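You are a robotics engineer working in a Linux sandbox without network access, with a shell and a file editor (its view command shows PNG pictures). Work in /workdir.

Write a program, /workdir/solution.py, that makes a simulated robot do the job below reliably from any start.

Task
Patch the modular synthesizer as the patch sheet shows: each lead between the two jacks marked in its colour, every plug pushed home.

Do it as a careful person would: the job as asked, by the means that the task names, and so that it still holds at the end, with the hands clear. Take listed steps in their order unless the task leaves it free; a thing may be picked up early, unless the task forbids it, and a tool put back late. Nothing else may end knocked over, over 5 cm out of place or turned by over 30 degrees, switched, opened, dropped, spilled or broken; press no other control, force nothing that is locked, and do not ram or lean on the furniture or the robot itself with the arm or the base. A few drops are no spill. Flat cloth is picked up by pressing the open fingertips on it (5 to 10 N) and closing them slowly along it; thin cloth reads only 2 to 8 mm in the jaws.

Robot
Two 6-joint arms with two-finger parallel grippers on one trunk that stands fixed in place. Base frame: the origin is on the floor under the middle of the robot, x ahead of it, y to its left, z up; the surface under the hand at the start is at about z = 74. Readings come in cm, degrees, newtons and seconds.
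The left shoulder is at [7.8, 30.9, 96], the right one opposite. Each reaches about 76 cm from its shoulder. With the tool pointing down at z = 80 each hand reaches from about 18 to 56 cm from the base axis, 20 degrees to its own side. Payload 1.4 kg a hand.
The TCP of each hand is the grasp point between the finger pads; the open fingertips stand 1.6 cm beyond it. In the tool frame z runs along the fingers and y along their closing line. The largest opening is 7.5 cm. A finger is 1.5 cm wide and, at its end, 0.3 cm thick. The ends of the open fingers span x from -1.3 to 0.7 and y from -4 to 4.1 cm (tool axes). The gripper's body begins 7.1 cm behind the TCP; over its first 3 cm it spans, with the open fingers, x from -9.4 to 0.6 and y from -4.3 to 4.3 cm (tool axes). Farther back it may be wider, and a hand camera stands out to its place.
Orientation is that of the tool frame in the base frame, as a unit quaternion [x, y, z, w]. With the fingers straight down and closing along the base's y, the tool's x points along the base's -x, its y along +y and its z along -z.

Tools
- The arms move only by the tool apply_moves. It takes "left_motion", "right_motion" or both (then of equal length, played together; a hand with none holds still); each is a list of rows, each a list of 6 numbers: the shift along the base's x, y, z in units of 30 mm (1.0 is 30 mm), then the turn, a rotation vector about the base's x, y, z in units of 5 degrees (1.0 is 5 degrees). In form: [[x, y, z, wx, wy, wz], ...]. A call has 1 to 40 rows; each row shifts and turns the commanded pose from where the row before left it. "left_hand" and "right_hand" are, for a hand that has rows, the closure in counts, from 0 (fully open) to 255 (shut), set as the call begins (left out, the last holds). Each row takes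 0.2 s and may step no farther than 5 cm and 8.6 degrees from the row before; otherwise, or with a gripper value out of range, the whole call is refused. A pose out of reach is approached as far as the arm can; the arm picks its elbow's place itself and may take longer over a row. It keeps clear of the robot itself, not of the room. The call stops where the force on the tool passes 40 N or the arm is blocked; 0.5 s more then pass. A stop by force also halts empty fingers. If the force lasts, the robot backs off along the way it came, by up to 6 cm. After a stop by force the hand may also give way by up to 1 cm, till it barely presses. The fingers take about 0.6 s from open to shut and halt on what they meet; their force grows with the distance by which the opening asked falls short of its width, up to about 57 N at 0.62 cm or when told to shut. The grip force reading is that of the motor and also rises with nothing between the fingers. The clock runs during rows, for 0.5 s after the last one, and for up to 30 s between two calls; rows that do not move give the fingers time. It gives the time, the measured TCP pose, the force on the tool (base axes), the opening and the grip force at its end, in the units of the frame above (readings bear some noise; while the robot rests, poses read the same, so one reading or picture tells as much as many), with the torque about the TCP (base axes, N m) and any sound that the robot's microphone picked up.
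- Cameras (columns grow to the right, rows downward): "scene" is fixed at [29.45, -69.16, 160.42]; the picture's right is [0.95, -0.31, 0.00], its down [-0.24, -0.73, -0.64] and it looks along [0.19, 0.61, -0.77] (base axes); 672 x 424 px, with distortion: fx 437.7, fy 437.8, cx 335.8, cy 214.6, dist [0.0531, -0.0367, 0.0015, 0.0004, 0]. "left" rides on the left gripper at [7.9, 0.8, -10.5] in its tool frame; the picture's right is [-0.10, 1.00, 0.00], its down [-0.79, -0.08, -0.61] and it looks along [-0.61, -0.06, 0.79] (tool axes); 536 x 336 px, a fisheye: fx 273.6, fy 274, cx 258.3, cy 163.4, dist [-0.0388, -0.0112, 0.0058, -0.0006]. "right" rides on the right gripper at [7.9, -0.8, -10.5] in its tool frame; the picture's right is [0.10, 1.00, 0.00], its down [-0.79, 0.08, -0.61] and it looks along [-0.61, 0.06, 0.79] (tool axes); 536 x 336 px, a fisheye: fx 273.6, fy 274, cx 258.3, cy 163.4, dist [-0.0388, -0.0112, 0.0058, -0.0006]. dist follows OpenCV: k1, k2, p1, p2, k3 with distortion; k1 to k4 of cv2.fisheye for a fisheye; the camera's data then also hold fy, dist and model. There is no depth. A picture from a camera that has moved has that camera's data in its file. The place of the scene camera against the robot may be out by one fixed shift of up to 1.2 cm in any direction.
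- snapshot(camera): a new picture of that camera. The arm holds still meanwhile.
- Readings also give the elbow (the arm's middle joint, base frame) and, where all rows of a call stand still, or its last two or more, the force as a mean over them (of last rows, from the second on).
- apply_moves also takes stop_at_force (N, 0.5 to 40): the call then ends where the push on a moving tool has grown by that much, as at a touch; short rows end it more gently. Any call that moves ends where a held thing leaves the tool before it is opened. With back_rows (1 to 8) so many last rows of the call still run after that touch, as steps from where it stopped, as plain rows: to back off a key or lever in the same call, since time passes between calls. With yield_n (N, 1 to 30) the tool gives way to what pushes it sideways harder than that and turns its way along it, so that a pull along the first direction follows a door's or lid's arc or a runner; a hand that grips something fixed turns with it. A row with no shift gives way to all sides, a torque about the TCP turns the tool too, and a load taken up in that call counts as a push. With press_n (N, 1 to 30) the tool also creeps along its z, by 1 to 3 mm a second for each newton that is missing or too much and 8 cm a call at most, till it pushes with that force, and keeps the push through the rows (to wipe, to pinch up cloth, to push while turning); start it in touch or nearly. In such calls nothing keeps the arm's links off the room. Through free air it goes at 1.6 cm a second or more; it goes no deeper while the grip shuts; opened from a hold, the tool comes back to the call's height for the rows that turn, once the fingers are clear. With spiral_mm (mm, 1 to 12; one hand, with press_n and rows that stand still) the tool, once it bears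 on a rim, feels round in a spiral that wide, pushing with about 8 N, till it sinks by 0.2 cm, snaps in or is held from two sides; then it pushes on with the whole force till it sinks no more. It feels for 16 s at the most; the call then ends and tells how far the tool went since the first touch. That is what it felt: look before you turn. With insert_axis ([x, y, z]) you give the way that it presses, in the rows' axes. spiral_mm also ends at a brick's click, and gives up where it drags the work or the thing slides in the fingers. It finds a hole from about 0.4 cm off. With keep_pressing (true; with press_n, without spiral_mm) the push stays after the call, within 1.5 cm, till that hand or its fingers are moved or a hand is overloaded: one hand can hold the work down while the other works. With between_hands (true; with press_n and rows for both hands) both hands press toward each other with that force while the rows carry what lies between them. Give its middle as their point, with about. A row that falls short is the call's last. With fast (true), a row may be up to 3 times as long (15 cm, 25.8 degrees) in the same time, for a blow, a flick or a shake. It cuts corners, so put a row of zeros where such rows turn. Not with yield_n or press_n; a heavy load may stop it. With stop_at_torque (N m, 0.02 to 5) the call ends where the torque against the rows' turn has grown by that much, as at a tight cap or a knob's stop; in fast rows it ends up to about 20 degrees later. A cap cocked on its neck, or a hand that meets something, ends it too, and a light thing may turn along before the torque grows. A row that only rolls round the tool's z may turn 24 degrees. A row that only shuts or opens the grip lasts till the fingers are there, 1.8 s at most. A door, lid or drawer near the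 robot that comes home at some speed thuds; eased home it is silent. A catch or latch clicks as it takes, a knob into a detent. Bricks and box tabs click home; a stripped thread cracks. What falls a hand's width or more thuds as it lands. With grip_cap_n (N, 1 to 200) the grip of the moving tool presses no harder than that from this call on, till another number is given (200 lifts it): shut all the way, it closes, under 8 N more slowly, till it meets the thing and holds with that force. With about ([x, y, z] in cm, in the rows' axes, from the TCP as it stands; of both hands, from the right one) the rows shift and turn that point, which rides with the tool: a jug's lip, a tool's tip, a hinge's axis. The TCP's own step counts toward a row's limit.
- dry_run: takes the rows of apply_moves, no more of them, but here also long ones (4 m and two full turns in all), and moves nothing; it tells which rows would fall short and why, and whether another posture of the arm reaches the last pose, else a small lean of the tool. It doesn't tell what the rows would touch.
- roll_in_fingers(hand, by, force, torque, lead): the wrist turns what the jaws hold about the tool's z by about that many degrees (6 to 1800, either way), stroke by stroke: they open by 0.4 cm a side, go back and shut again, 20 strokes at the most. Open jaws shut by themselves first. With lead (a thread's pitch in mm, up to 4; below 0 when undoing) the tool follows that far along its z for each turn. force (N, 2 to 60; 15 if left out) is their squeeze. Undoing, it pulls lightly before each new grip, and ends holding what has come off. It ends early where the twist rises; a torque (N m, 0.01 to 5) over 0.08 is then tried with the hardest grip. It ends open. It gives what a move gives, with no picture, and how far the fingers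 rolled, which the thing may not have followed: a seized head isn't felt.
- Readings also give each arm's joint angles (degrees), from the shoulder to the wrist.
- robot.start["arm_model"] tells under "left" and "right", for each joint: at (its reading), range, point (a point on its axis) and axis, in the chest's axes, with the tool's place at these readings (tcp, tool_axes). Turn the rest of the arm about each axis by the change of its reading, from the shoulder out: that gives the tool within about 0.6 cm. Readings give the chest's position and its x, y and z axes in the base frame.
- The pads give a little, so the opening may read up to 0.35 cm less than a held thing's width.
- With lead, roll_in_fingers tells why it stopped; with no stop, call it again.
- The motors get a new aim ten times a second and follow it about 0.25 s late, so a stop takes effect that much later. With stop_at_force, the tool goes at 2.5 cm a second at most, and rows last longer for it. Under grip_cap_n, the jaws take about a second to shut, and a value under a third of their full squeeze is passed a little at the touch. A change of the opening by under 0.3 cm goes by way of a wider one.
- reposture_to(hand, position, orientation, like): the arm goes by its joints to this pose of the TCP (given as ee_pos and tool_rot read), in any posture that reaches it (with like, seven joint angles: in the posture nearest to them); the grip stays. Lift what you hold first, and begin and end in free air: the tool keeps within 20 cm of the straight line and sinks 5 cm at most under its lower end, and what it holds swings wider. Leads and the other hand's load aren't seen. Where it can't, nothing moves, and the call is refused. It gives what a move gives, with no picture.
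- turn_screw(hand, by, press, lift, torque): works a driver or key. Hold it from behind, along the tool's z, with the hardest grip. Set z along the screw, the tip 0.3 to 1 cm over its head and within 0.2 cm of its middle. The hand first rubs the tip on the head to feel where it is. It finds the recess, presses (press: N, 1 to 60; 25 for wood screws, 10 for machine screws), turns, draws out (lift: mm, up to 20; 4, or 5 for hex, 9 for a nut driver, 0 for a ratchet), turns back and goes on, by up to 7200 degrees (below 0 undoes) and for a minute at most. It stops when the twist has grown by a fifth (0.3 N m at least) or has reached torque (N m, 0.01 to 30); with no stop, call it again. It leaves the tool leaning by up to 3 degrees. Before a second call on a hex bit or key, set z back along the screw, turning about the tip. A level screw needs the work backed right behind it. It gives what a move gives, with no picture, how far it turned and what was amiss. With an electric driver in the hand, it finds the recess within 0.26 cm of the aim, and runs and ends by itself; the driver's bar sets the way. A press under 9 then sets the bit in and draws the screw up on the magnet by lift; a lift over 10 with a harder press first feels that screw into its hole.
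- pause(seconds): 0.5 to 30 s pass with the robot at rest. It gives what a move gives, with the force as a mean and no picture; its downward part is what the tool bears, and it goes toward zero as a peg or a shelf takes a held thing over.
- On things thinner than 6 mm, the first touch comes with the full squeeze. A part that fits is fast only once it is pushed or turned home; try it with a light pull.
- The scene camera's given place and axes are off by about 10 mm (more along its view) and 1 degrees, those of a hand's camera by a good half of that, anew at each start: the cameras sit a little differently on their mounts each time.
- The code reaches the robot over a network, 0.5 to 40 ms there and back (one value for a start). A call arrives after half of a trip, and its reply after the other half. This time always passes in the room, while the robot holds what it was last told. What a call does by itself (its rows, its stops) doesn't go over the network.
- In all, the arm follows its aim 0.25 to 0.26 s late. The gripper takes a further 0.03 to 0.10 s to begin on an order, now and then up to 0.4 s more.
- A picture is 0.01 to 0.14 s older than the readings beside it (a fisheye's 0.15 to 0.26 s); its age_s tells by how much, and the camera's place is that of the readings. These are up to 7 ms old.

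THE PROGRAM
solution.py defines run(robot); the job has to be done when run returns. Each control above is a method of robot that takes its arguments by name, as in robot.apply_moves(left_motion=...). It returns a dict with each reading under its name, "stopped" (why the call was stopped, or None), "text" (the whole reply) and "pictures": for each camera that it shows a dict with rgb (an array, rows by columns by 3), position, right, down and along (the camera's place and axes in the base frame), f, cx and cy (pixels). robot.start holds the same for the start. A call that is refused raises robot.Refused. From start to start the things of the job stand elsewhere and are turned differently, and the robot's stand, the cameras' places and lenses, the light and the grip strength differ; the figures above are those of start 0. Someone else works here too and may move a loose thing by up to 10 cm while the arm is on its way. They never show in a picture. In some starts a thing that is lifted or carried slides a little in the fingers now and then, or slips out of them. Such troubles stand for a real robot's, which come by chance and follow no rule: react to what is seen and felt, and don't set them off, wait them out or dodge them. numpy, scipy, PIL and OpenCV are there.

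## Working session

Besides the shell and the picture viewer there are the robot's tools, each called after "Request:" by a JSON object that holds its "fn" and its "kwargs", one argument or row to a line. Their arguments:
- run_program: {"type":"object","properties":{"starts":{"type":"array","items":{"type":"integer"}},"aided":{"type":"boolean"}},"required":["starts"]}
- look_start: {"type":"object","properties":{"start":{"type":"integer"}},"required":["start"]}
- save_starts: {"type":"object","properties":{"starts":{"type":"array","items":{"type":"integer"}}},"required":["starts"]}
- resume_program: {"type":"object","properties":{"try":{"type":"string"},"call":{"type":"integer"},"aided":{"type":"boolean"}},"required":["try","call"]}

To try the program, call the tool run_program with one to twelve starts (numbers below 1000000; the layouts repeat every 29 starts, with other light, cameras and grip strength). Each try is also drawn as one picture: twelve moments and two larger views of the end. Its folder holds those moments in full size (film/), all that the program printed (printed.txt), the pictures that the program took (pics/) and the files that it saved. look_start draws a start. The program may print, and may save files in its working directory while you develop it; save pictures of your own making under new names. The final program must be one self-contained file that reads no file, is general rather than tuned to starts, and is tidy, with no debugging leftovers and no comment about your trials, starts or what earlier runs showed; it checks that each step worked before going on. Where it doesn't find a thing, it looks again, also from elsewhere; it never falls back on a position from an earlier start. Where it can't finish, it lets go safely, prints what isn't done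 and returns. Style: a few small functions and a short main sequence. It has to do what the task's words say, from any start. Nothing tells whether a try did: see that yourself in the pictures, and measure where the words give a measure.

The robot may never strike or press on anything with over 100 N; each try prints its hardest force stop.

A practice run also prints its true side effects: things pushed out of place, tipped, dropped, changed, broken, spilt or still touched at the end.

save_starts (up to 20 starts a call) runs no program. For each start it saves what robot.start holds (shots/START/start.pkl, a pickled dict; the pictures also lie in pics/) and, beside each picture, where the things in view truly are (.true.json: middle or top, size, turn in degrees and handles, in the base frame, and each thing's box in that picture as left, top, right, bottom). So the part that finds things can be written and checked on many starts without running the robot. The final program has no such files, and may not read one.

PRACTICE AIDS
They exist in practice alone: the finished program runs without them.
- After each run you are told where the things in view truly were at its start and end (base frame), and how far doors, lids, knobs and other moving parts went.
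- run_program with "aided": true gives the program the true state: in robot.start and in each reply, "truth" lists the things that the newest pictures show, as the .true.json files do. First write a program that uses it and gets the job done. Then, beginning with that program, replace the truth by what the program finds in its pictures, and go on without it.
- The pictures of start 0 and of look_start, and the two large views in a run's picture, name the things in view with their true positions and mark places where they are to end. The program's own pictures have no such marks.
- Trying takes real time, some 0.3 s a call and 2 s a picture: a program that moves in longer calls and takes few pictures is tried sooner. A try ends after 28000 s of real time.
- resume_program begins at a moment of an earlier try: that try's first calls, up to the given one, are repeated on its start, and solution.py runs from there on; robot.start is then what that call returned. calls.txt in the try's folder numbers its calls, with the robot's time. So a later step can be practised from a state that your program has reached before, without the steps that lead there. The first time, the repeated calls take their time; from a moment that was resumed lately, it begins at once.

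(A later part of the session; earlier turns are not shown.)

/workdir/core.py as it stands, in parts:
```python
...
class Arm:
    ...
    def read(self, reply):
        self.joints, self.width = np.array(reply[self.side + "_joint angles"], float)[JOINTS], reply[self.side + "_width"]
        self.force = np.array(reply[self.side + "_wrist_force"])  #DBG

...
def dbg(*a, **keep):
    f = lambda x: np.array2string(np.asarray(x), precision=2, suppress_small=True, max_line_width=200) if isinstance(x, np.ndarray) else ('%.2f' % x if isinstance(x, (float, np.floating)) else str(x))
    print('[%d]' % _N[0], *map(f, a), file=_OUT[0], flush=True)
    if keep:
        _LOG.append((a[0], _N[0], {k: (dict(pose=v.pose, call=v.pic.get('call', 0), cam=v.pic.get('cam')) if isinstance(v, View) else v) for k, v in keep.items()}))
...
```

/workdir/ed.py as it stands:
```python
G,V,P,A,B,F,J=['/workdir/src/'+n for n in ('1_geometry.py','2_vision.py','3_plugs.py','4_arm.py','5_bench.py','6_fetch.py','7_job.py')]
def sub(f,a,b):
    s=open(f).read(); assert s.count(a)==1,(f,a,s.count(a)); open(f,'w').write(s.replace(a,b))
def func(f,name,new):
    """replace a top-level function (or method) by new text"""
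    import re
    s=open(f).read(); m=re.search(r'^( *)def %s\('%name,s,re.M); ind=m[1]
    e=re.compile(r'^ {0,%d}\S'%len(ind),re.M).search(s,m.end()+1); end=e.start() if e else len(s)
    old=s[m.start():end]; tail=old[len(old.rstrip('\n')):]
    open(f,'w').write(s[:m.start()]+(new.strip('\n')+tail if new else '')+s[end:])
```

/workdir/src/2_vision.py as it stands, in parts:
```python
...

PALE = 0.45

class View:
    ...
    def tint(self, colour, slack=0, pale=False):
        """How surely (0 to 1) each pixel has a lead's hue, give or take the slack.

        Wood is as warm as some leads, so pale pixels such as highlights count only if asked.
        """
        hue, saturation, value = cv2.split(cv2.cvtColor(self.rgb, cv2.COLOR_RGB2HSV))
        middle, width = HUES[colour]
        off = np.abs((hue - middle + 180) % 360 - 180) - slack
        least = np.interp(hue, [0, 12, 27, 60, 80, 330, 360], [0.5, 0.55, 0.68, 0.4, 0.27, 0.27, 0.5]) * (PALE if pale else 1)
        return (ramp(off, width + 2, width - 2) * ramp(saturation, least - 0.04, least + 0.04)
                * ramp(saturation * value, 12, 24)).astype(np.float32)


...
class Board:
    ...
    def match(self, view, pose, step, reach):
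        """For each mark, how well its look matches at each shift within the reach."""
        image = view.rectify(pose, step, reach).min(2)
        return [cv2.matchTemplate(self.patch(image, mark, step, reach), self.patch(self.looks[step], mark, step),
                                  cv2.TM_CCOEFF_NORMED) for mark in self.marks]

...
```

```bash
cd /workdir && sed -i 's/^PALE = 0.45$//' src/2_vision.py && python3 - <<'EOF'
from ed import *
sub(V,"(PALE if pale else 1)","(0.6 if pale else 1)")
s=open(V).read(); print(repr(s[:140]))
EOF
python3 build.py; python3 show.py runs/024_start97 157 215 blue 'errors|marks|spot|seen|final' | cut -c1-150 | awk '/stir/{s=s" "$3":"$4" "$5" "$6" "$7; next} /TRUE/{t=$0; if(s!="")next} {if(s!=""){print "  STIR"s; print t; s=""} print}'
```

```text
'# ---------------------------------------------------------------- pictures\n\n\n\nclass View:\n    """A picture from a hand\'s fisheye camera, wi'
[157] move right 32 [44.88 -15.68 92.19] err [0.02 -0.28 0.07] [-0.27 -0.35 0.43] F [0.9 -0.4 2.6] w 1.27
    TRUE [(47.0, -13.4, 89.8, -26, 36), (55.7, -32.6, 75.6, -35, 90)]
[158] held 0.91 True 1.27 [0.48 0.01 0.95] [48.12 -0.98] tip [-4.86 -0.31 0.31]
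[158] try 4
[159] move right 4 [46.78 -15.26 88.67] err [0.07 -0.13 -0.1 ] [-0.03 -0.15 0.09] F [1.4 -0.3 2.8] w 1.27
    TRUE [(49.0, -13.1, 86.3, -27, 39), (55.7, -32.5, 75.6, -33, 90)]
    TRUE [(49.0, -13.1, 86.3, -27, 39), (55.7, -32.5, 75.6, -32, 90)]
[160] held 0.91 True 1.27 [0.45 0.01 0.95] [47.97 -0.95] tip [-0.83 -0.32 0.15]
[160] trim [-0.32 0.15] [-0.71 0.67]
[161] trim [-0.32 -0.12] [-0.41 -1.03]
    TRUE [(48.9, -13.0, 86.2, -27, 39), (55.7, -32.5, 75.6, -33, 90)]
[162] trim [-0.06 -0.04] [-0.7 -1.06]
    TRUE [(49.1, -12.9, 86.2, -27, 39), (55.7, -32.4, 75.6, -33, 90)]
[163] move right 5 [47.89 -15.26 88.24] err [-0.38 -0.07 1.79] [0.68 0.47 0.14] F [-10.9 -1.9 4.9] w 1.27
    TRUE [(50.0, -12.7, 86.1, -27, 39), (55.7, -32.5, 75.6, -33, 90)]
[164] held 0.87 True 1.27 [0.42 -0. 0.96] [48.01 0.27] tip [0.05 0.63 0.45]
  STIR 2.00:[-0. 0.74 0.39]  2.50:[-0.01 0.72 0.32]  3.00:[0.01 0.74 0.28]  3.50:[-0.04 0.78 0.29]  4.00:[-0.03 0.8 0.25]  4.50:[-0.03 1.25 -0.2 ] 5.00:[-0.07 0.95 -0.63]  5.50:[0.13 0.17 -0.36] 
    TRUE [(49.5, -12.9, 85.5, -27, 38), (55.7, -32.5, 75.6, -33, 90)]
[173] held 0.87 True 1.27 [0.52 0.02 0.93] [47.67 -0.96] tip [0.14 -0.13 -0.09]
[174] move right 4 [45.01 -15.03 90.76] err [-0.23 0.22 0.03] [1.46 0.47 0.15] F [9.8 -0.3 0.3] w 1.27
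    TRUE [(47.2, -12.7, 88.4, -28, 38), (55.8, -32.4, 75.6, -39, 90)]
    TRUE [(47.2, -12.7, 88.4, -28, 38), (55.8, -32.4, 75.6, -38, 90)]
[175] held 0.77 True 1.27 [0.48 0.01 0.94] [47.76 -0.78] tip [-3.53 0.14 -0.53]
[175] try 4
[176] move right 3 [46.85 -15.4 88.94] err [0.17 -0.24 0.13] [0.3 -0.51 -0.04] F [-11.5 -2.4 -0.1] w 1.27
    TRUE [(49.0, -13.0, 86.7, -27, 39), (55.7, -32.4, 75.6, -34, 90)]
[177] held 0.91 True 1.27 [0.52 0.02 0.94] [47.99 -1.05] tip [-1.18 -0.06 0.27]
[177] trim [-0.06 0.27] [-0.51 0.96]
[178] trim [0.15 0.27] [0.62 -1.2 ]
    TRUE [(49.1, -12.9, 86.8, -27, 40), (55.7, -32.4, 75.6, -34, 90)]
[179] trim [0.15 0.1 ] [1.08 -1.35]
    TRUE [(48.9, -12.8, 86.8, -27, 39), (55.7, -32.4, 75.6, -34, 90)]
[180] trim [-0.06 -0.06] [0.88 0.46]
    TRUE [(48.7, -12.8, 86.8, -27, 39), (55.7, -32.4, 75.6, -34, 90)]
[181] trim [0.09 0.08] [-0.55 0.46]
    TRUE [(48.9, -12.8, 86.8, -27, 39), (55.7, -32.4, 75.6, -34, 90)]
[183] move right 5 [47.93 -15.22 88.15] err [-0.56 -0.04 1.67] [-0.11 0.76 -0.21] F [-14.8 -2.5 4.6] w 1.27
    TRUE [(49.9, -12.6, 85.9, -27, 38), (55.7, -32.4, 75.6, -33, 90)]
[184] held 0.91 True 1.27 [0.52 0.02 0.94] [48.16 -0.82] tip [-0.01 0.38 0.14]
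  STIR 2.00:[-0.12 0.54 -0.02]  2.50:[-0.1 0.52 -0.1 ] 3.00:[-0.11 0.55 -0.11]  3.50:[-0.13 0.58 -0.13]  4.00:[-0.15 0.62 -0.09]  4.50:[-0.14 0.68 -0.24]  5.00:[-0.15 0.76 -0.24]  5.50:[0.04 0.2 -0.43] 
    TRUE [(49.7, -12.8, 85.5, -28, 37), (55.7, -32.4, 75.6, -32, 90)]
[193] held 0.96 True 1.27 [0.62 0.03 0.91] [47.11 -0.96] tip [0.11 -0.11 -0.03]
[194] move right 4 [45.59 -14.68 90.55] err [0.09 0.38 -0.22] [1.34 0.56 0.29] F [10.6 0.7 0.5] w 1.27
    TRUE [(47.8, -12.3, 88.2, -28, 36), (55.7, -32.4, 75.6, -36, 90)]
[195] held 0.91 True 1.27 [0.52 0.01 0.94] [47.44 -0.34] tip [-3.1 0.48 -0.48]
[195] try 4
[196] move right 3 [46.75 -15.16 88.56] err [0.06 0. -0.19] [-0.06 0.14 0.01] F [1.7 -0.6 2. ] w 1.27
    TRUE [(49.0, -12.8, 86.3, -27, 39), (55.7, -32.4, 75.6, -35, 90)]
[197] held 0.87 True 1.27 [0.55 0.02 0.93] [47.39 -0.62] tip [-0.96 -0.04 -0.06]
[197] trim [-0.04 -0.06] [-0.77 0.73]
[198] move right 5 [47.81 -15.18 88.06] err [-0.53 -0.02 1.71] [-0.21 0.74 -0.12] F [-14.4 -2.8 5.6] w 1.27
    TRUE [(49.8, -12.6, 85.9, -27, 38), (55.7, -32.4, 75.6, -31, 90)]
[199] held 0.96 True 1.27 [0.56 0.02 0.93] [47.54 -0.5 ] tip [-0.05 0.3 0.17]
  STIR 2.00:[-0.15 0.49 0.03]  2.50:[-0.18 0.51 0.05]  3.00:[-0.21 0.55 -0.08]  3.50:[0.68 0.13 -0.16]  4.00:[0.68 0.23 -0.24]  4.50:[0.66 0.22 -0.11]  5.00:[0.69 0.29 -0.22]  5.50:[0.68 0.23 -0.21] 
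    TRUE [(50.1, -12.8, 84.9, -27, 38), (55.7, -32.4, 75.6, -30, 90)]
[208] held 0.91 True 1.27 [0.57 0.02 0.92] [47.1 -0.76] tip [0.87 -0.1 0.04]
[211] move right 8 [47.69 -15.01 87. ] err [-0.1 0.13 -0.38] [0.13 0.56 -0.11] F [10. 1. 0.] w 2.36
    TRUE [(50.1, -13.0, 85.0, -23, 37), (55.7, -32.3, 75.6, -33, 90)]
[211] regrip [0.25 -0.06 -0.32 0.17 0.48 -0.29]
[213] push 12 False [1.31 -0.31 -0.12 0.13 -0.28 -1.08] [-14.1 -2.4 6.1] 1.31
    TRUE [(50.6, -12.9, 84.3, -22, 36), (55.7, -32.4, 75.6, -29, 90)]
[214] push 16 False [2.05 -0.26 -0.07 0.16 -0.03 -1.41] [-13.4 -3.2 11.2] 1.31
    TRUE [(51.0, -12.9, 83.8, -22, 36), (55.7, -32.4, 75.6, -28, 90)]
[215] !! apply_moves None ['heard: snap']
    TRUE [(51.4, -12.9, 83.4, -22, 36), (55.7, -32.4, 75.6, -27, 90)]
[215] push 20 True [2.68 -0.34 -0.01 0.25 -0.16 -1.39] [-14.6 -3.3 15.2] 1.31
```

```bash
cd /workdir && cat > t50.py <<'EOF'
"""stirs: offset at the rim, rounds, last offsets"""
import sys,re,glob,numpy as np
num=lambda s:np.array(s[s.rindex('[')+1:s.rindex(']')].split(),float)
tot=0
for d in sorted(sum((glob.glob(p) for p in sys.argv[1:]),[])):
    L=[l for l in open(d+'/dbg.txt') if re.match(r'\[\d+\] (held|stir|try)',l)]; i=0; tot+=sum(' try' in l for l in L)
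    while i<len(L)-1:
        if ' stir' in L[i]:
            j=i
            while j<len(L)-1 and ' stir' in L[j]: j+=1
            S=np.array([num(l) for l in L[i:j]])
            print(d[-10:],L[i].split()[0],'s',L[i-1].split()[2],'rim',num(L[i-1]),'n',j-i,'first',S[0],'last',S[-1],'seen',num(L[j])); i=j
        i+=1
print(tot)
EOF
python3 t50.py 'runs/024_*' 'runs/023_*' | sed 's/  */ /g; s/start//' | cut -c1-130
```

```text
23_31 [57] s 0.78 rim [-0.01 0.22 -0.29] n 1 first [ 0.82 0.16 -0.1 ] last [ 0.82 0.16 -0.1 ] seen [ 0.89 0.01 -0.03]
23_31 [263] s 0.92 rim [-0.05 -0.23 0.06] n 1 first [ 0.78 0.21 -0.01] last [ 0.78 0.21 -0.01] seen [ 0.89 0.04 -0.03]
23_35 [29] s 0.96 rim [-0.34 -0.11 -0.23] n 8 first [ 0.47 0.23 -0.17] last [ 0.48 0.38 -0.25] seen [ 0.69 -0.02 -0.12]
23_35 [65] s 0.86 rim [ 0.56 -0.04 -0.09] n 8 first [ 0.52 0.04 -0.08] last [ 0.45 0.16 -0.23] seen [ 0.58 -0.04 -0.08]
23_35 [146] s 0.93 rim [ 0.14 -0.07 -0.21] n 1 first [ 0.87 0.1 -0.05] last [ 0.87 0.1 -0.05] seen [0.96 0.09 0.16]
23_36 [90] s 0.87 rim [ 0.15 -0.4 0.18] n 4 first [ 0.19 -0.26 0.28] last [ 0.99 0.19 -0.09] seen [ 1.08 0.01 -0.03]
23_36 [159] s 0.83 rim [-0.05 -0.14 0.27] n 2 first [ 0. -0.02 0.21] last [ 0.83 0.17 -0.16] seen [ 0.82 0.03 -0.06]
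23_36 [200] s 0.54 rim [-0.1 -0.3 0.48] n 8 first [-0.24 -0.16 0.21] last [-0.05 0.42 -0.67] seen [0.32 0.18 0.01]
23_36 [219] s 0.65 rim [-0.09 0.14 0.12] n 8 first [-0.14 0.12 0.05] last [ 0.01 0.38 -0.72] seen [0.38 0.17 0.04]
23_36 [260] s 0.70 rim [-0.04 -0.13 0.09] n 8 first [-0.06 -0.03 0.19] last [0.77 0.08 0.39] seen [ 0.96 -0.06 0.39]
23_36 [280] s 0.75 rim [-0.06 -0.06 -0.02] n 8 first [0.75 0.08 0.34] last [0.76 0.25 0.15] seen [ 0.88 -0.02 0.34]
23_36 [376] s 0.87 rim [-0.16 -0.42 0.37] n 8 first [-0.17 -0.36 0.44] last [-0.18 0.02 -0.63] seen [-0.15 -0.19 -0.53]
23_36 [391] s 0.88 rim [-0.14 -0.42 0.29] n 6 first [-0.12 -0.29 0.29] last [ 0.78 0.34 -0.1 ] seen [ 0.84 0.02 -0.06]
23_36 [471] s 0.75 rim [-0.06 -0.34 0.46] n 4 first [-0.08 -0.21 0.48] last [ 0.79 0.23 -0.07] seen [ 0.89 0.03 -0.03]
23_46 [179] s 0.75 rim [0.07 0.3 0.08] n 1 first [ 0.97 0.08 -0.1 ] last [ 0.97 0.08 -0.1 ] seen [ 1.05 0.01 -0.03]
23_46 [210] s 0.77 rim [ 0.11 -0.18 0.25] n 2 first [ 0.11 -0.08 0.26] last [ 0.9 0.22 -0.06] seen [ 0.42 0.06 -0.04]
23_46 [224] s 0.71 rim [ 0.09 -0.13 0.73] n 4 first [ 0.11 -0.02 0.7 ] last [0.92 0.28 0.07] seen [ 1.01 0.09 -0.02]
23_46 [294] s 0.94 rim [-0.06 -0.34 0.03] n 4 first [-0.04 -0.07 0.16] last [0.78 0.36 0.1 ] seen [0.88 0.17 0.05]
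23_46 [360] s 0.95 rim [-0.1 -0.23 0.33] n 2 first [-0.09 -0.17 0.28] last [ 0.81 0.11 -0.07] seen [ 0.38 0.05 -0.01]
23_46 [438] s 0.86 rim [0.66 2.21 1.28] n 1 first [ 1.17 -0.27 -0.7 ] last [ 1.17 -0.27 -0.7 ] seen [ 1.09 0.14 -0.11]
23_46 [497] s 0.88 rim [ 0.13 -0.12 -0.12] n 1 first [1.02 0.22 0.12] last [1.02 0.22 0.12] seen [1.03 0.14 0.05]
23_68 [300] s 0.65 rim [0.17 0.15 0.33] n 6 first [0.06 0.3 0.3 ] last [ 0.77 0.38 -0.31] seen [ 0.74 0.05 -0.05]
23_68 [387] s 0.86 rim [-0.17 -0.39 0.36] n 5 first [-0.11 -0.25 0.25] last [ 0.8 0.24 -0.13] seen [ 0.88 0.03 -0.04]
23_68 [447] s 0.75 rim [0.02 0.14 0.35] n 8 first [-0.03 0.17 0.33] last [-0.09 0.73 -0.22] seen [-0.1 0.51 -0.1 ]
23_68 [467] s 0.69 rim [-0.08 0.12 0.83] n 8 first [-0.14 0.25 0.59] last [-0.16 1.55 -1.1 ] seen [-0.15 1.28 -1.42]
23_68 [485] s 0.83 rim [-0.23 0.14 -0.16] n 8 first [-0.27 0.25 -0.21] last [ 0.59 0.2 -0.71] seen [ 0.85 -0.02 -0.07]
23_68 [744] s 0.87 rim [-0.27 -0.45 -0.41] n 8 first [-0.07 0.08 -0.23] last [ 0.41 0.17 -0.33] seen [ 0.57 0. -0.06]
24_31 [59] s 0.83 rim [0.2 0.09 0.03] n 1 first [0.83 0.22 0.23] last [0.83 0.22 0.23] seen [ 0.9 -0.03 0.04]
24_31 [149] s 0.88 rim [ 0.28 0.02 -0.06] n 1 first [ 0.91 0.2 -0.05] last [ 0.91 0.2 -0.05] seen [1.06 0.06 0.01]
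24_31 [386] s 0.89 rim [ 0.05 -0.15 -0.21] n 1 first [ 0.89 0.15 -0.02] last [ 0.89 0.15 -0.02] seen [ 0.93 -0.01 -0.02]
24_46 [115] s 0.83 rim [ 0.26 0.12 -0.07] n 1 first [1.15 0.18 0.03] last [1.15 0.18 0.03] seen [1.19 0.11 0.05]
24_46 [237] s 0.57 rim [ 2.94 -0.17 -0.19] n 8 first [ 0.75 0.18 -0.24] last [ 0.84 0.44 -0.43] seen [ 3.46 -0.07 -0.22]
24_46 [307] s 0.90 rim [-0.16 -0.47 0.13] n 8 first [-0.17 -0.42 0.22] last [-0.19 -0.33 -0.13] seen [-0.19 -0.51 -0.1 ]
24_46 [325] s 0.83 rim [-0.21 -0.57 -0.04] n 8 first [-0.19 -0.43 0.01] last [-0.16 0.13 -0.46] seen [-0.25 -0.23 -0.29]
24_46 [345] s 0.84 rim [-0.17 -0.64 0.15] n 8 first [-0.14 -0.44 0.13] last [-0.14 -0.03 -0.49] seen [-0.21 -0.31 -0.39]
24_46 [391] s 0.86 rim [-0.12 -0.13 -0.02] n 2 first [0.73 0.13 0.05] last [ 0.76 0.18 -0.03] seen [0.68 0.01 0.06]
24_46 [481] s 0.95 rim [-0.07 -0.24 0.4 ] n 3 first [-0.05 -0.17 0.37] last [0.78 0.09 0. ] seen [0.85 0.01 0.02]
24_46 [512] s 0.95 rim [-0.06 -0.66 0.48] n 8 first [-0.01 -0.52 0.54] last [ 0.77 0.34 -0.1 ] seen [ 0.84 -0.04 -0.02]
24_56 [30] s 0.95 rim [ 0.03 -0.13 -0.39] n 2 first [-0.05 0.18 -0.44] last [ 0.8 0.3 -0.02] seen [0.88 0.07 0.06]
24_56 [201] s 0.95 rim [ 0.03 -0.38 0.29] n 6 first [0.01 0.04 0.2 ] last [ 0.83 0.52 -0.11] seen [0.89 0.09 0.03]
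24_56 [266] s 0.95 rim [ 0.01 -0.3 0.13] n 1 first [0.89 0.17 0.14] last [0.89 0.17 0.14] seen [0.92 0.07 0.01]
24_56 [298] s 0.95 rim [-0.04 -0.34 0.25] n 3 first [-0.04 -0.17 0.24] last [0.81 0.22 0. ] seen [0.88 0.07 0.02]
24_56 [358] s 0.43 rim [ 0.12 -0.05 0.92] n 8 first [-0.25 0.27 0.48] last [ 0.69 0.57 -0.13] seen [ 1.36 -0.06 0.45]
24_65 [89] s 0.95 rim [ 0.11 -0.24 -0.09] n 1 first [0.95 0.11 0.08] last [0.95 0.11 0.08] seen [1.02 0.09 0.09]
24_65 [157] s 0.95 rim [ 0.11 -0.32 0.27] n 3 first [ 0.13 -0.21 0.2 ] last [0.8 0.18 0.01] seen [0.85 0.02 0.07]
24_65 [332] s 0.90 rim [ 0.2 0.02 -0.12] n 1 first [0.95 0.25 0.1 ] last [0.95 0.25 0.1 ] seen [1.07 0.05 0.05]
24_65 [436] s 0.96 rim [ 0.02 -0.33 0.28] n 2 first [0.69 0.09 0.13] last [0.85 0.12 0.06] seen [0.93 0.04 0.05]
24_65 [478] s 0.95 rim [-0.12 -0.44 0.31] n 8 first [-0.06 -0.18 0.35] last [ 0.72 0.3 -0.03] seen [ 0.74 0.05 -0.02]
24_71 [131] s 0.91 rim [ 0.19 -0.06 -0.29] n 2 first [ 0.13 0.04 -0.27] last [0.88 0.15 0.03] seen [0.97 0.03 0.05]
24_97 [33] s 0.87 rim [ 0.12 -0.36 -0.02] n 3 first [ 0.12 -0.22 0.1 ] last [0.89 0.12 0.06] seen [ 0.86 0.01 -0.01]
24_97 [76] s 0.92 rim [-0.12 0.28 -0.48] n 2 first [-0.02 0.37 -0.4 ] last [ 0.85 0.07 -0.05] seen [ 0.81 -0.05 -0.05]
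24_97 [165] s 0.87 rim [0.05 0.63 0.45] n 8 first [-0. 0.74 0.39] last [ 0.13 0.17 -0.36] seen [ 0.14 -0.13 -0.09]
24_97 [185] s 0.91 rim [-0.01 0.38 0.14] n 8 first [-0.12 0.54 -0.02] last [ 0.04 0.2 -0.43] seen [ 0.11 -0.11 -0.03]
24_97 [200] s 0.96 rim [-0.05 0.3 0.17] n 8 first [-0.15 0.49 0.03] last [ 0.68 0.23 -0.21] seen [ 0.87 -0.1 0.04]
24_97 [238] s 0.80 rim [0.15 0.73 0.22] n 8 first [0.06 0.76 0.07] last [-0.01 0.84 -1.18] seen [ 0.08 0.69 -0.84]
24_97 [257] s 0.91 rim [0.06 0.4 0.24] n 8 first [-0.03 0.45 0.05] last [-0.14 1.26 -1.22] seen [ 0.11 1.17 -0.89]
24_97 [277] s 0.91 rim [0.05 0.3 0.18] n 3 first [0.07 0.24 0.03] last [ 0.89 -0.02 -0.28] seen [ 1.04 -0.16 0.06]
24_97 [370] s 0.91 rim [0.04 0.32 0.32] n 6 first [0.01 0.37 0.34] last [0.89 0.07 0.02] seen [ 0.93 -0.06 0.04]
24_97 [408] s 0.90 rim [-0.04 0.42 0.39] n 8 first [-0.07 0.56 0.18] last [-0.12 1.23 -1.11] seen [-0.05 1.08 -0.89]
24_97 [428] s 0.93 rim [-0.07 0.24 0.15] n 8 first [-0.12 0.37 -0.06] last [ 0.68 0.19 -0.26] seen [ 0.79 -0.16 0.09]
24_97 [467] s 0.86 rim [ 0.09 -0.17 -0.19] n 1 first [0.94 0.03 0.05] last [0.94 0.03 0.05] seen [0.97 0.11 0.06]
164
```

```bash
cd /workdir && cat t37.py x5.py; python3 t37.py runs/024_start{31,46,56,65,71} runs/023_start{31,35,42,68} runs/021_*
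```

```text
"""loops at the end of a run: reach in front of the lower row and heights"""
from core import *
import sys
for d in sys.argv[1:]:
    log,rec=load_run(d); panel=[l[2]['panel'] for l in log if l[0]=='panel'][-1]; last={}
    for l in log:
        if l[0]=='truth':
            for t in l[2]:
                if 'lead' in t['name']: last[t['name'].split()[0]]=(l[1],t)
    print(d,'x %.1f'%panel[0,3])
    for c,(n,t) in last.items(): C=np.array(t['corners']); print('  ',c,n,'/',len(rec),'minx %.1f'%C[:,0].min(),'z',C[:,2],'top',t['top_z'])

def run(robot):
    bench = Bench(robot)
    survey(bench, bench.left)
    find = bench.look_at(9, 32)
    colour, jack = "yellow", 4
    plug = pair_of(bench, spot_plugs(find, colour, bench.panel))[0]
    arm = bench.left
    routes = [(arm, jack, roll_at(bench, arm, jack))]
    _, _, roll = fetch(bench, find, colour, plug, routes)
    held, mouth, lifted = inv(CARRY_GRASP), socket(bench.panel, jack, roll), shift(0, 0, 5) @ arm.pose
    arm.move(lifted, shift(-4, 0, 0) @ at_height(lifted, 94) @ turn(0, 10, 0), *(seated(mouth, depth) @ CARRY_GRASP for depth in (-8, -5)), pace=2.5)
    held, mouth = watch_plug(bench, arm, colour, jack, roll, held)
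    tip = lambda: apply(inv(mouth) @ arm.pose @ held, (TIP, 0, 0))
    for trial, (probe, method) in enumerate(product(((0.55, 0), (0, -0.55), (-0.4, 0.4)), ("trim", "circle", "builtin"))):
        arm.move(seated(mouth @ shift(0, *probe), -1) @ inv(held), pace=1.5)
        held, mouth = watch_plug(bench, arm, colour, jack, roll, held)
        arm.trim(apply(held, (TIP, 0, 0)), mouth @ shift(0, *probe))
        arm.move(shift(*(1.8 - tip()[0]) * mouth[:3, 0]) @ arm.pose, touch=0.8)
        dbg("X start", method, probe, tip(), arm.force)
        try:
            if tip()[0] > 0.55:
                pass
            elif method == "trim":
                for _ in range(6):
                    tool, axes, points = arm.chain(arm.joints, arm.errors)
                    step = np.zeros(6); miss = tip()[1:]; miss = miss / norm(miss) * max(norm(miss), 0.4)
                    step[3:5] = -np.degrees(np.linalg.solve((np.cross(axes, apply(tool @ held, (TIP, 0, 0)) - points)[3:5] @ mouth[:3, 1:3]).T, miss))
                    arm.aim_at(arm.aim + 1.3 * step)
                    dbg("X   step", tip(), (arm.aim - arm.joints))
                    if tip()[0] > 0.5: break
            elif method == "circle":
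                goal = arm.solve(shift(*mouth[:3, :3] @ ((0.8, 0, 0) - tip())) @ arm.pose)
                _, axes, points = arm.chain(goal, arm.errors)
                spring = lambda f: np.degrees(np.cross(axes, (mouth[:3, 3] - points) / 100) @ mouth[:3, :3] @ f / STIFFNESS)
                for k in range(8):
                    rows, aim = [], arm.aim
                    for a in np.arange(1, 9) / 8:
                        f = 1 + 0.4 * (k + a)
                        to = goal + arm.bias + spring(np.array([4, f * np.cos(a * 6.283), f * np.sin(a * 6.283)]))
                        rows, aim = rows + arm.rows(aim, to, 4), to
                    arm.send(rows, aim)
                    dbg("X   turn", f, tip(), (arm.aim - arm.joints))
                    if tip()[0] > 0.5: break
            else:
                arm.aim_at(arm.joints + arm.bias)
                r = robot.apply_moves(left_motion=[[0] * 6] * 3, press_n=6, spiral_mm=8, insert_axis=mouth[:3, 0].tolist())
                arm.read(r); dbg("X   builtin", tip(), r["clock"])
                arm.aim = arm.joints; arm.renew_aim(); dbg("X   renewed", tip())
            held, mouth = watch_plug(bench, arm, colour, jack, roll, held)
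            dbg("X end", method, tip())
            arm.move(shift(*(-3.5 - tip()[0]) * mouth[:3, 0]) @ arm.pose, touch=1.5)
        except (Stopped, robot.Refused) as e:
            dbg("X stopped", e); back_off(bench, arm)
runs/024_start31 x 30.6
   red 508 / 509 minx 13.5 z [88.  86.4 86.4 86.6] top 89.5
   blue 508 / 509 minx 16.7 z [86.4 86.4 90.1 90.3] top 90.4
   yellow 508 / 509 minx 16.3 z [83.8 83.8 82.1 84.2] top 86.4
   green 508 / 509 minx 13.2 z [86.4 86.4 88.7 89.6] top 90.0
   purple 508 / 509 minx 16.2 z [80.2 83.8 83.8 82.2] top 86.2
   orange 508 / 509 minx 16.7 z [83.3 86.4 86.4 85.6] top 89.3
runs/024_start46 x 48.5
   red 535 / 536 minx 29.6 z [88.8 86.4 86.4 87.8] top 89.6
   blue 535 / 536 minx 34.2 z [88.2 86.4 86.4 88. ] top 88.8
   yellow 535 / 536 minx 27.2 z [87.  83.7 83.7 86.2] top 87.1
   green 535 / 536 minx 30.6 z [87.4 86.4 86.4 86.1] top 89.3
   purple 535 / 536 minx 31.9 z [74.5 83.7 83.7 75.8] top 85.6
   orange 535 / 536 minx 34.7 z [86.4 86.4 80.7 79.3] top 88.5
runs/024_start56 x 45.1
   red 381 / 382 minx 28.4 z [86.4 86.4 89.2 89.8] top 90.0
   blue 381 / 382 minx 31.2 z [86.4 86.4 90.1 90.2] top 90.3
   yellow 381 / 382 minx 24.3 z [83.7 83.7 86.2 86.6] top 87.1
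   green 381 / 382 minx 27.8 z [89.3 86.4 86.4 88.8] top 89.9
   purple 381 / 382 minx 23.5 z [83.7 83.7 86.6 86. ] top 87.1
   orange 381 / 382 minx 26.4 z [86.4 86.4 88.  87.5] top 89.3
runs/024_start65 x 48.3
   red 560 / 561 minx 31.9 z [86.4 86.4 82.8 82.9] top 88.6
   blue 560 / 561 minx 40.1 z [88.2 86.4 86.4 86.9] top 88.5
   yellow 560 / 561 minx 28.8 z [83.7 83.7 78.1 78.8] top 85.8
   green 560 / 561 minx 30.4 z [86.4 86.4 86.7 87.5] top 89.2
   purple 560 / 561 minx 26.9 z [83.7 83.7 86.3 85.7] top 87.1
   orange 560 / 561 minx 29.9 z [86.4 86.4 87.6 87.7] top 89.2
runs/024_start71 x 36.7
   red 397 / 398 minx 19.0 z [87.4 86.4 86.4 86.6] top 89.2
   blue 397 / 398 minx 22.5 z [88.4 86.4 86.4 88.3] top 88.7
   yellow 397 / 398 minx 15.7 z [89.2 83.8 83.7 87.9] top 89.3
   green 397 / 398 minx 18.6 z [87.7 86.4 86.4 87. ] top 89.3
   purple 397 / 398 minx 16.5 z [84.7 83.7 83.8 86. ] top 87.0
   orange 397 / 398 minx 19.0 z [86.4 86.4 86.4 87. ] top 89.0
runs/023_start31 x 30.6
   red 412 / 413 minx 13.8 z [86.4 86.4 86.1 87.4] top 89.5
   blue 412 / 413 minx 16.9 z [86.4 86.4 91.  91. ] top 91.2
   yellow 412 / 413 minx 9.7 z [83.8 83.7 86.9 88.4] top 88.6
   green 412 / 413 minx 12.5 z [91.6 86.6 86.4 91.6] top 91.6
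   purple 412 / 413 minx 9.2 z [83.7 83.8 88.1 86.7] top 88.1
   orange 412 / 413 minx 12.0 z [86.4 86.4 87.4 86.2] top 89.2
runs/023_start35 x 32.8
   red 443 / 444 minx 16.4 z [88.4 86.4 86.4 87.1] top 89.5
   blue 443 / 444 minx 19.1 z [86.4 86.4 89.1 89. ] top 89.1
   yellow 443 / 444 minx 12.4 z [83.8 83.7 88.4 89.6] top 89.7
   green 443 / 444 minx 15.9 z [86.4 86.4 88.6 90.1] top 90.4
   purple 443 / 444 minx 11.5 z [83.7 83.8 88.5 87.1] top 88.7
   orange 443 / 444 minx 14.3 z [86.4 86.4 88.8 87.7] top 89.5
runs/023_start42 x 36.6
   red 400 / 401 minx 19.0 z [88.4 86.4 86.4 87.4] top 89.5
   blue 400 / 401 minx 22.5 z [88.8 86.4 86.4 88.7] top 89.0
   yellow 400 / 401 minx 15.6 z [88.3 83.8 83.7 87.2] top 88.6
   green 400 / 401 minx 18.8 z [86.4 86.4 88.7 89.4] top 89.8
   purple 400 / 401 minx 15.9 z [86.8 83.7 83.8 88.3] top 88.4
   orange 400 / 401 minx 19.1 z [87.7 86.4 86.4 88.2] top 89.4
runs/023_start68 x 47.2
   red 793 / 794 minx 29.9 z [86.6 86.4 86.4 85.3] top 89.2
   blue 793 / 794 minx 46.5 z [87.9 86.4 86.4 88.1] top 88.1
   yellow 793 / 794 minx 28.0 z [78.6 83.9 83.8 79.9] top 86.0
   green 793 / 794 minx 36.7 z [74.5 86.4 86.4 75.1] top 88.0
   purple 793 / 794 minx 27.7 z [85.1 83.9 83.8 84.9] top 87.1
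   orange 793 / 794 minx 30.6 z [86.3 86.4 86.4 87.7] top 89.5
runs/021_start29 x 41.3
   red 418 / 419 minx 24.3 z [86.4 86.4 88.6 89.3] top 89.9
   blue 418 / 419 minx 27.2 z [86.4 86.4 88.8 88.9] top 89.1
   yellow 418 / 419 minx 20.3 z [83.7 83.7 83.8 84.3] top 86.4
   green 418 / 419 minx 23.8 z [86.4 86.4 88.3 89.5] top 89.8
   purple 418 / 419 minx 19.5 z [83.7 83.8 86.3 85.6] top 87.0
   orange 418 / 419 minx 22.4 z [86.4 86.4 87.1 86.2] top 89.1
runs/021_start30 x 41.6
   red 399 / 400 minx 24.3 z [87.1 86.5 86.4 85.4] top 89.4
   blue 399 / 400 minx 27.1 z [86.5 86.4 87.3 87.4] top 88.9
   yellow 399 / 400 minx 20.2 z [83.7 83.7 85.4 86. ] top 86.9
   green 399 / 400 minx 23.3 z [86.4 86.4 87.1 87.7] top 89.3
   purple 399 / 400 minx 19.6 z [83.7 83.7 85.3 84.7] top 86.7
   orange 399 / 400 minx 23.1 z [86.4 86.4 87.4 86.6] top 89.3
runs/021_start32 x 33.9
   red 388 / 389 minx 15.1 z [89.  86.4 86.4 88. ] top 89.6
   blue 388 / 389 minx 19.8 z [88.3 86.4 86.4 88.3] top 89.0
   yellow 388 / 389 minx 12.8 z [86.4 83.7 83.7 85.9] top 87.0
   green 388 / 389 minx 16.1 z [86.4 86.5 87.7 88.4] top 89.4
   purple 388 / 389 minx 13.8 z [85.9 83.8 83.7 86.7] top 87.0
   orange 388 / 389 minx 17.5 z [87.5 86.4 86.4 88.2] top 89.5
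runs/021_start33 x 41.4
   red 460 / 461 minx 24.1 z [89.3 86.4 86.4 88.3] top 89.8
   blue 460 / 461 minx 27.5 z [88.8 86.4 86.4 88.9] top 89.2
   yellow 460 / 461 minx 20.6 z [86.  83.7 83.7 85.6] top 86.9
   green 460 / 461 minx 23.8 z [89.2 86.4 86.4 89.5] top 90.5
   purple 460 / 461 minx 20.5 z [84.9 83.7 83.7 85.6] top 86.7
   orange 460 / 461 minx 23.9 z [86.4 86.4 87.3 86.2] top 89.3
```

```bash
cd /workdir && for d in runs/024_start{31,46,56,65,71} runs/023_start{31,35,42,68}; do echo -n "$d: "; grep -B8 "\] final" $d/dbg.txt | grep marks | awk '{printf $3" "}'; echo -n " | lookouts: "; grep -B8 "\] lookout [^a]" $d/dbg.txt | grep marks | awk '{printf $3" "}' | cut -c1-60; echo; done; grep -h "errors" runs/02[34]_start{31,46}/dbg.txt runs/024_start{56,65,71}/dbg.txt | awk '{print $NF}' | sort -n | tail -8
```

```text
runs/024_start31: 21 18  | lookouts: 36 31 33 31 28 26 0 25 23 21 25 23 23 21 

runs/024_start46: 24 27 18 21  | lookouts: 35 31 37 35 34 33 30 29 27 28 23 28 23 27 22 19 18 17 14 

runs/024_start56: 19 22  | lookouts: 35 32 34 33 31 27 26 23 23 23 23 20 

runs/024_start65: 25 26 26 26 19 22  | lookouts: 38 34 31 30 28 26 27 24 24 24 23 22 22 22 21 

runs/024_start71: 18 22  | lookouts: 39 36 34 33 30 30 24 21 24 23 22 21 

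runs/023_start31: 23 20  | lookouts: 36 32 32 33 29 25 22 21 25 23 24 22 

runs/023_start35: 20 16  | lookouts: 39 36 34 33 30 30 24 23 25 23 21 19 

runs/023_start42: 19 21  | lookouts: 39 35 30 35 33 30 29 25 22 25 24 16 23 20 

runs/023_start68: 31 31 14 17 19 18  | lookouts: 35 32 29 29 24 24 31 37 33 29 29 24 24 32 37 33 29 30 23 24 

17.61
19.66
19.86
21.27
22.20
22.59
24.99
28.46
```

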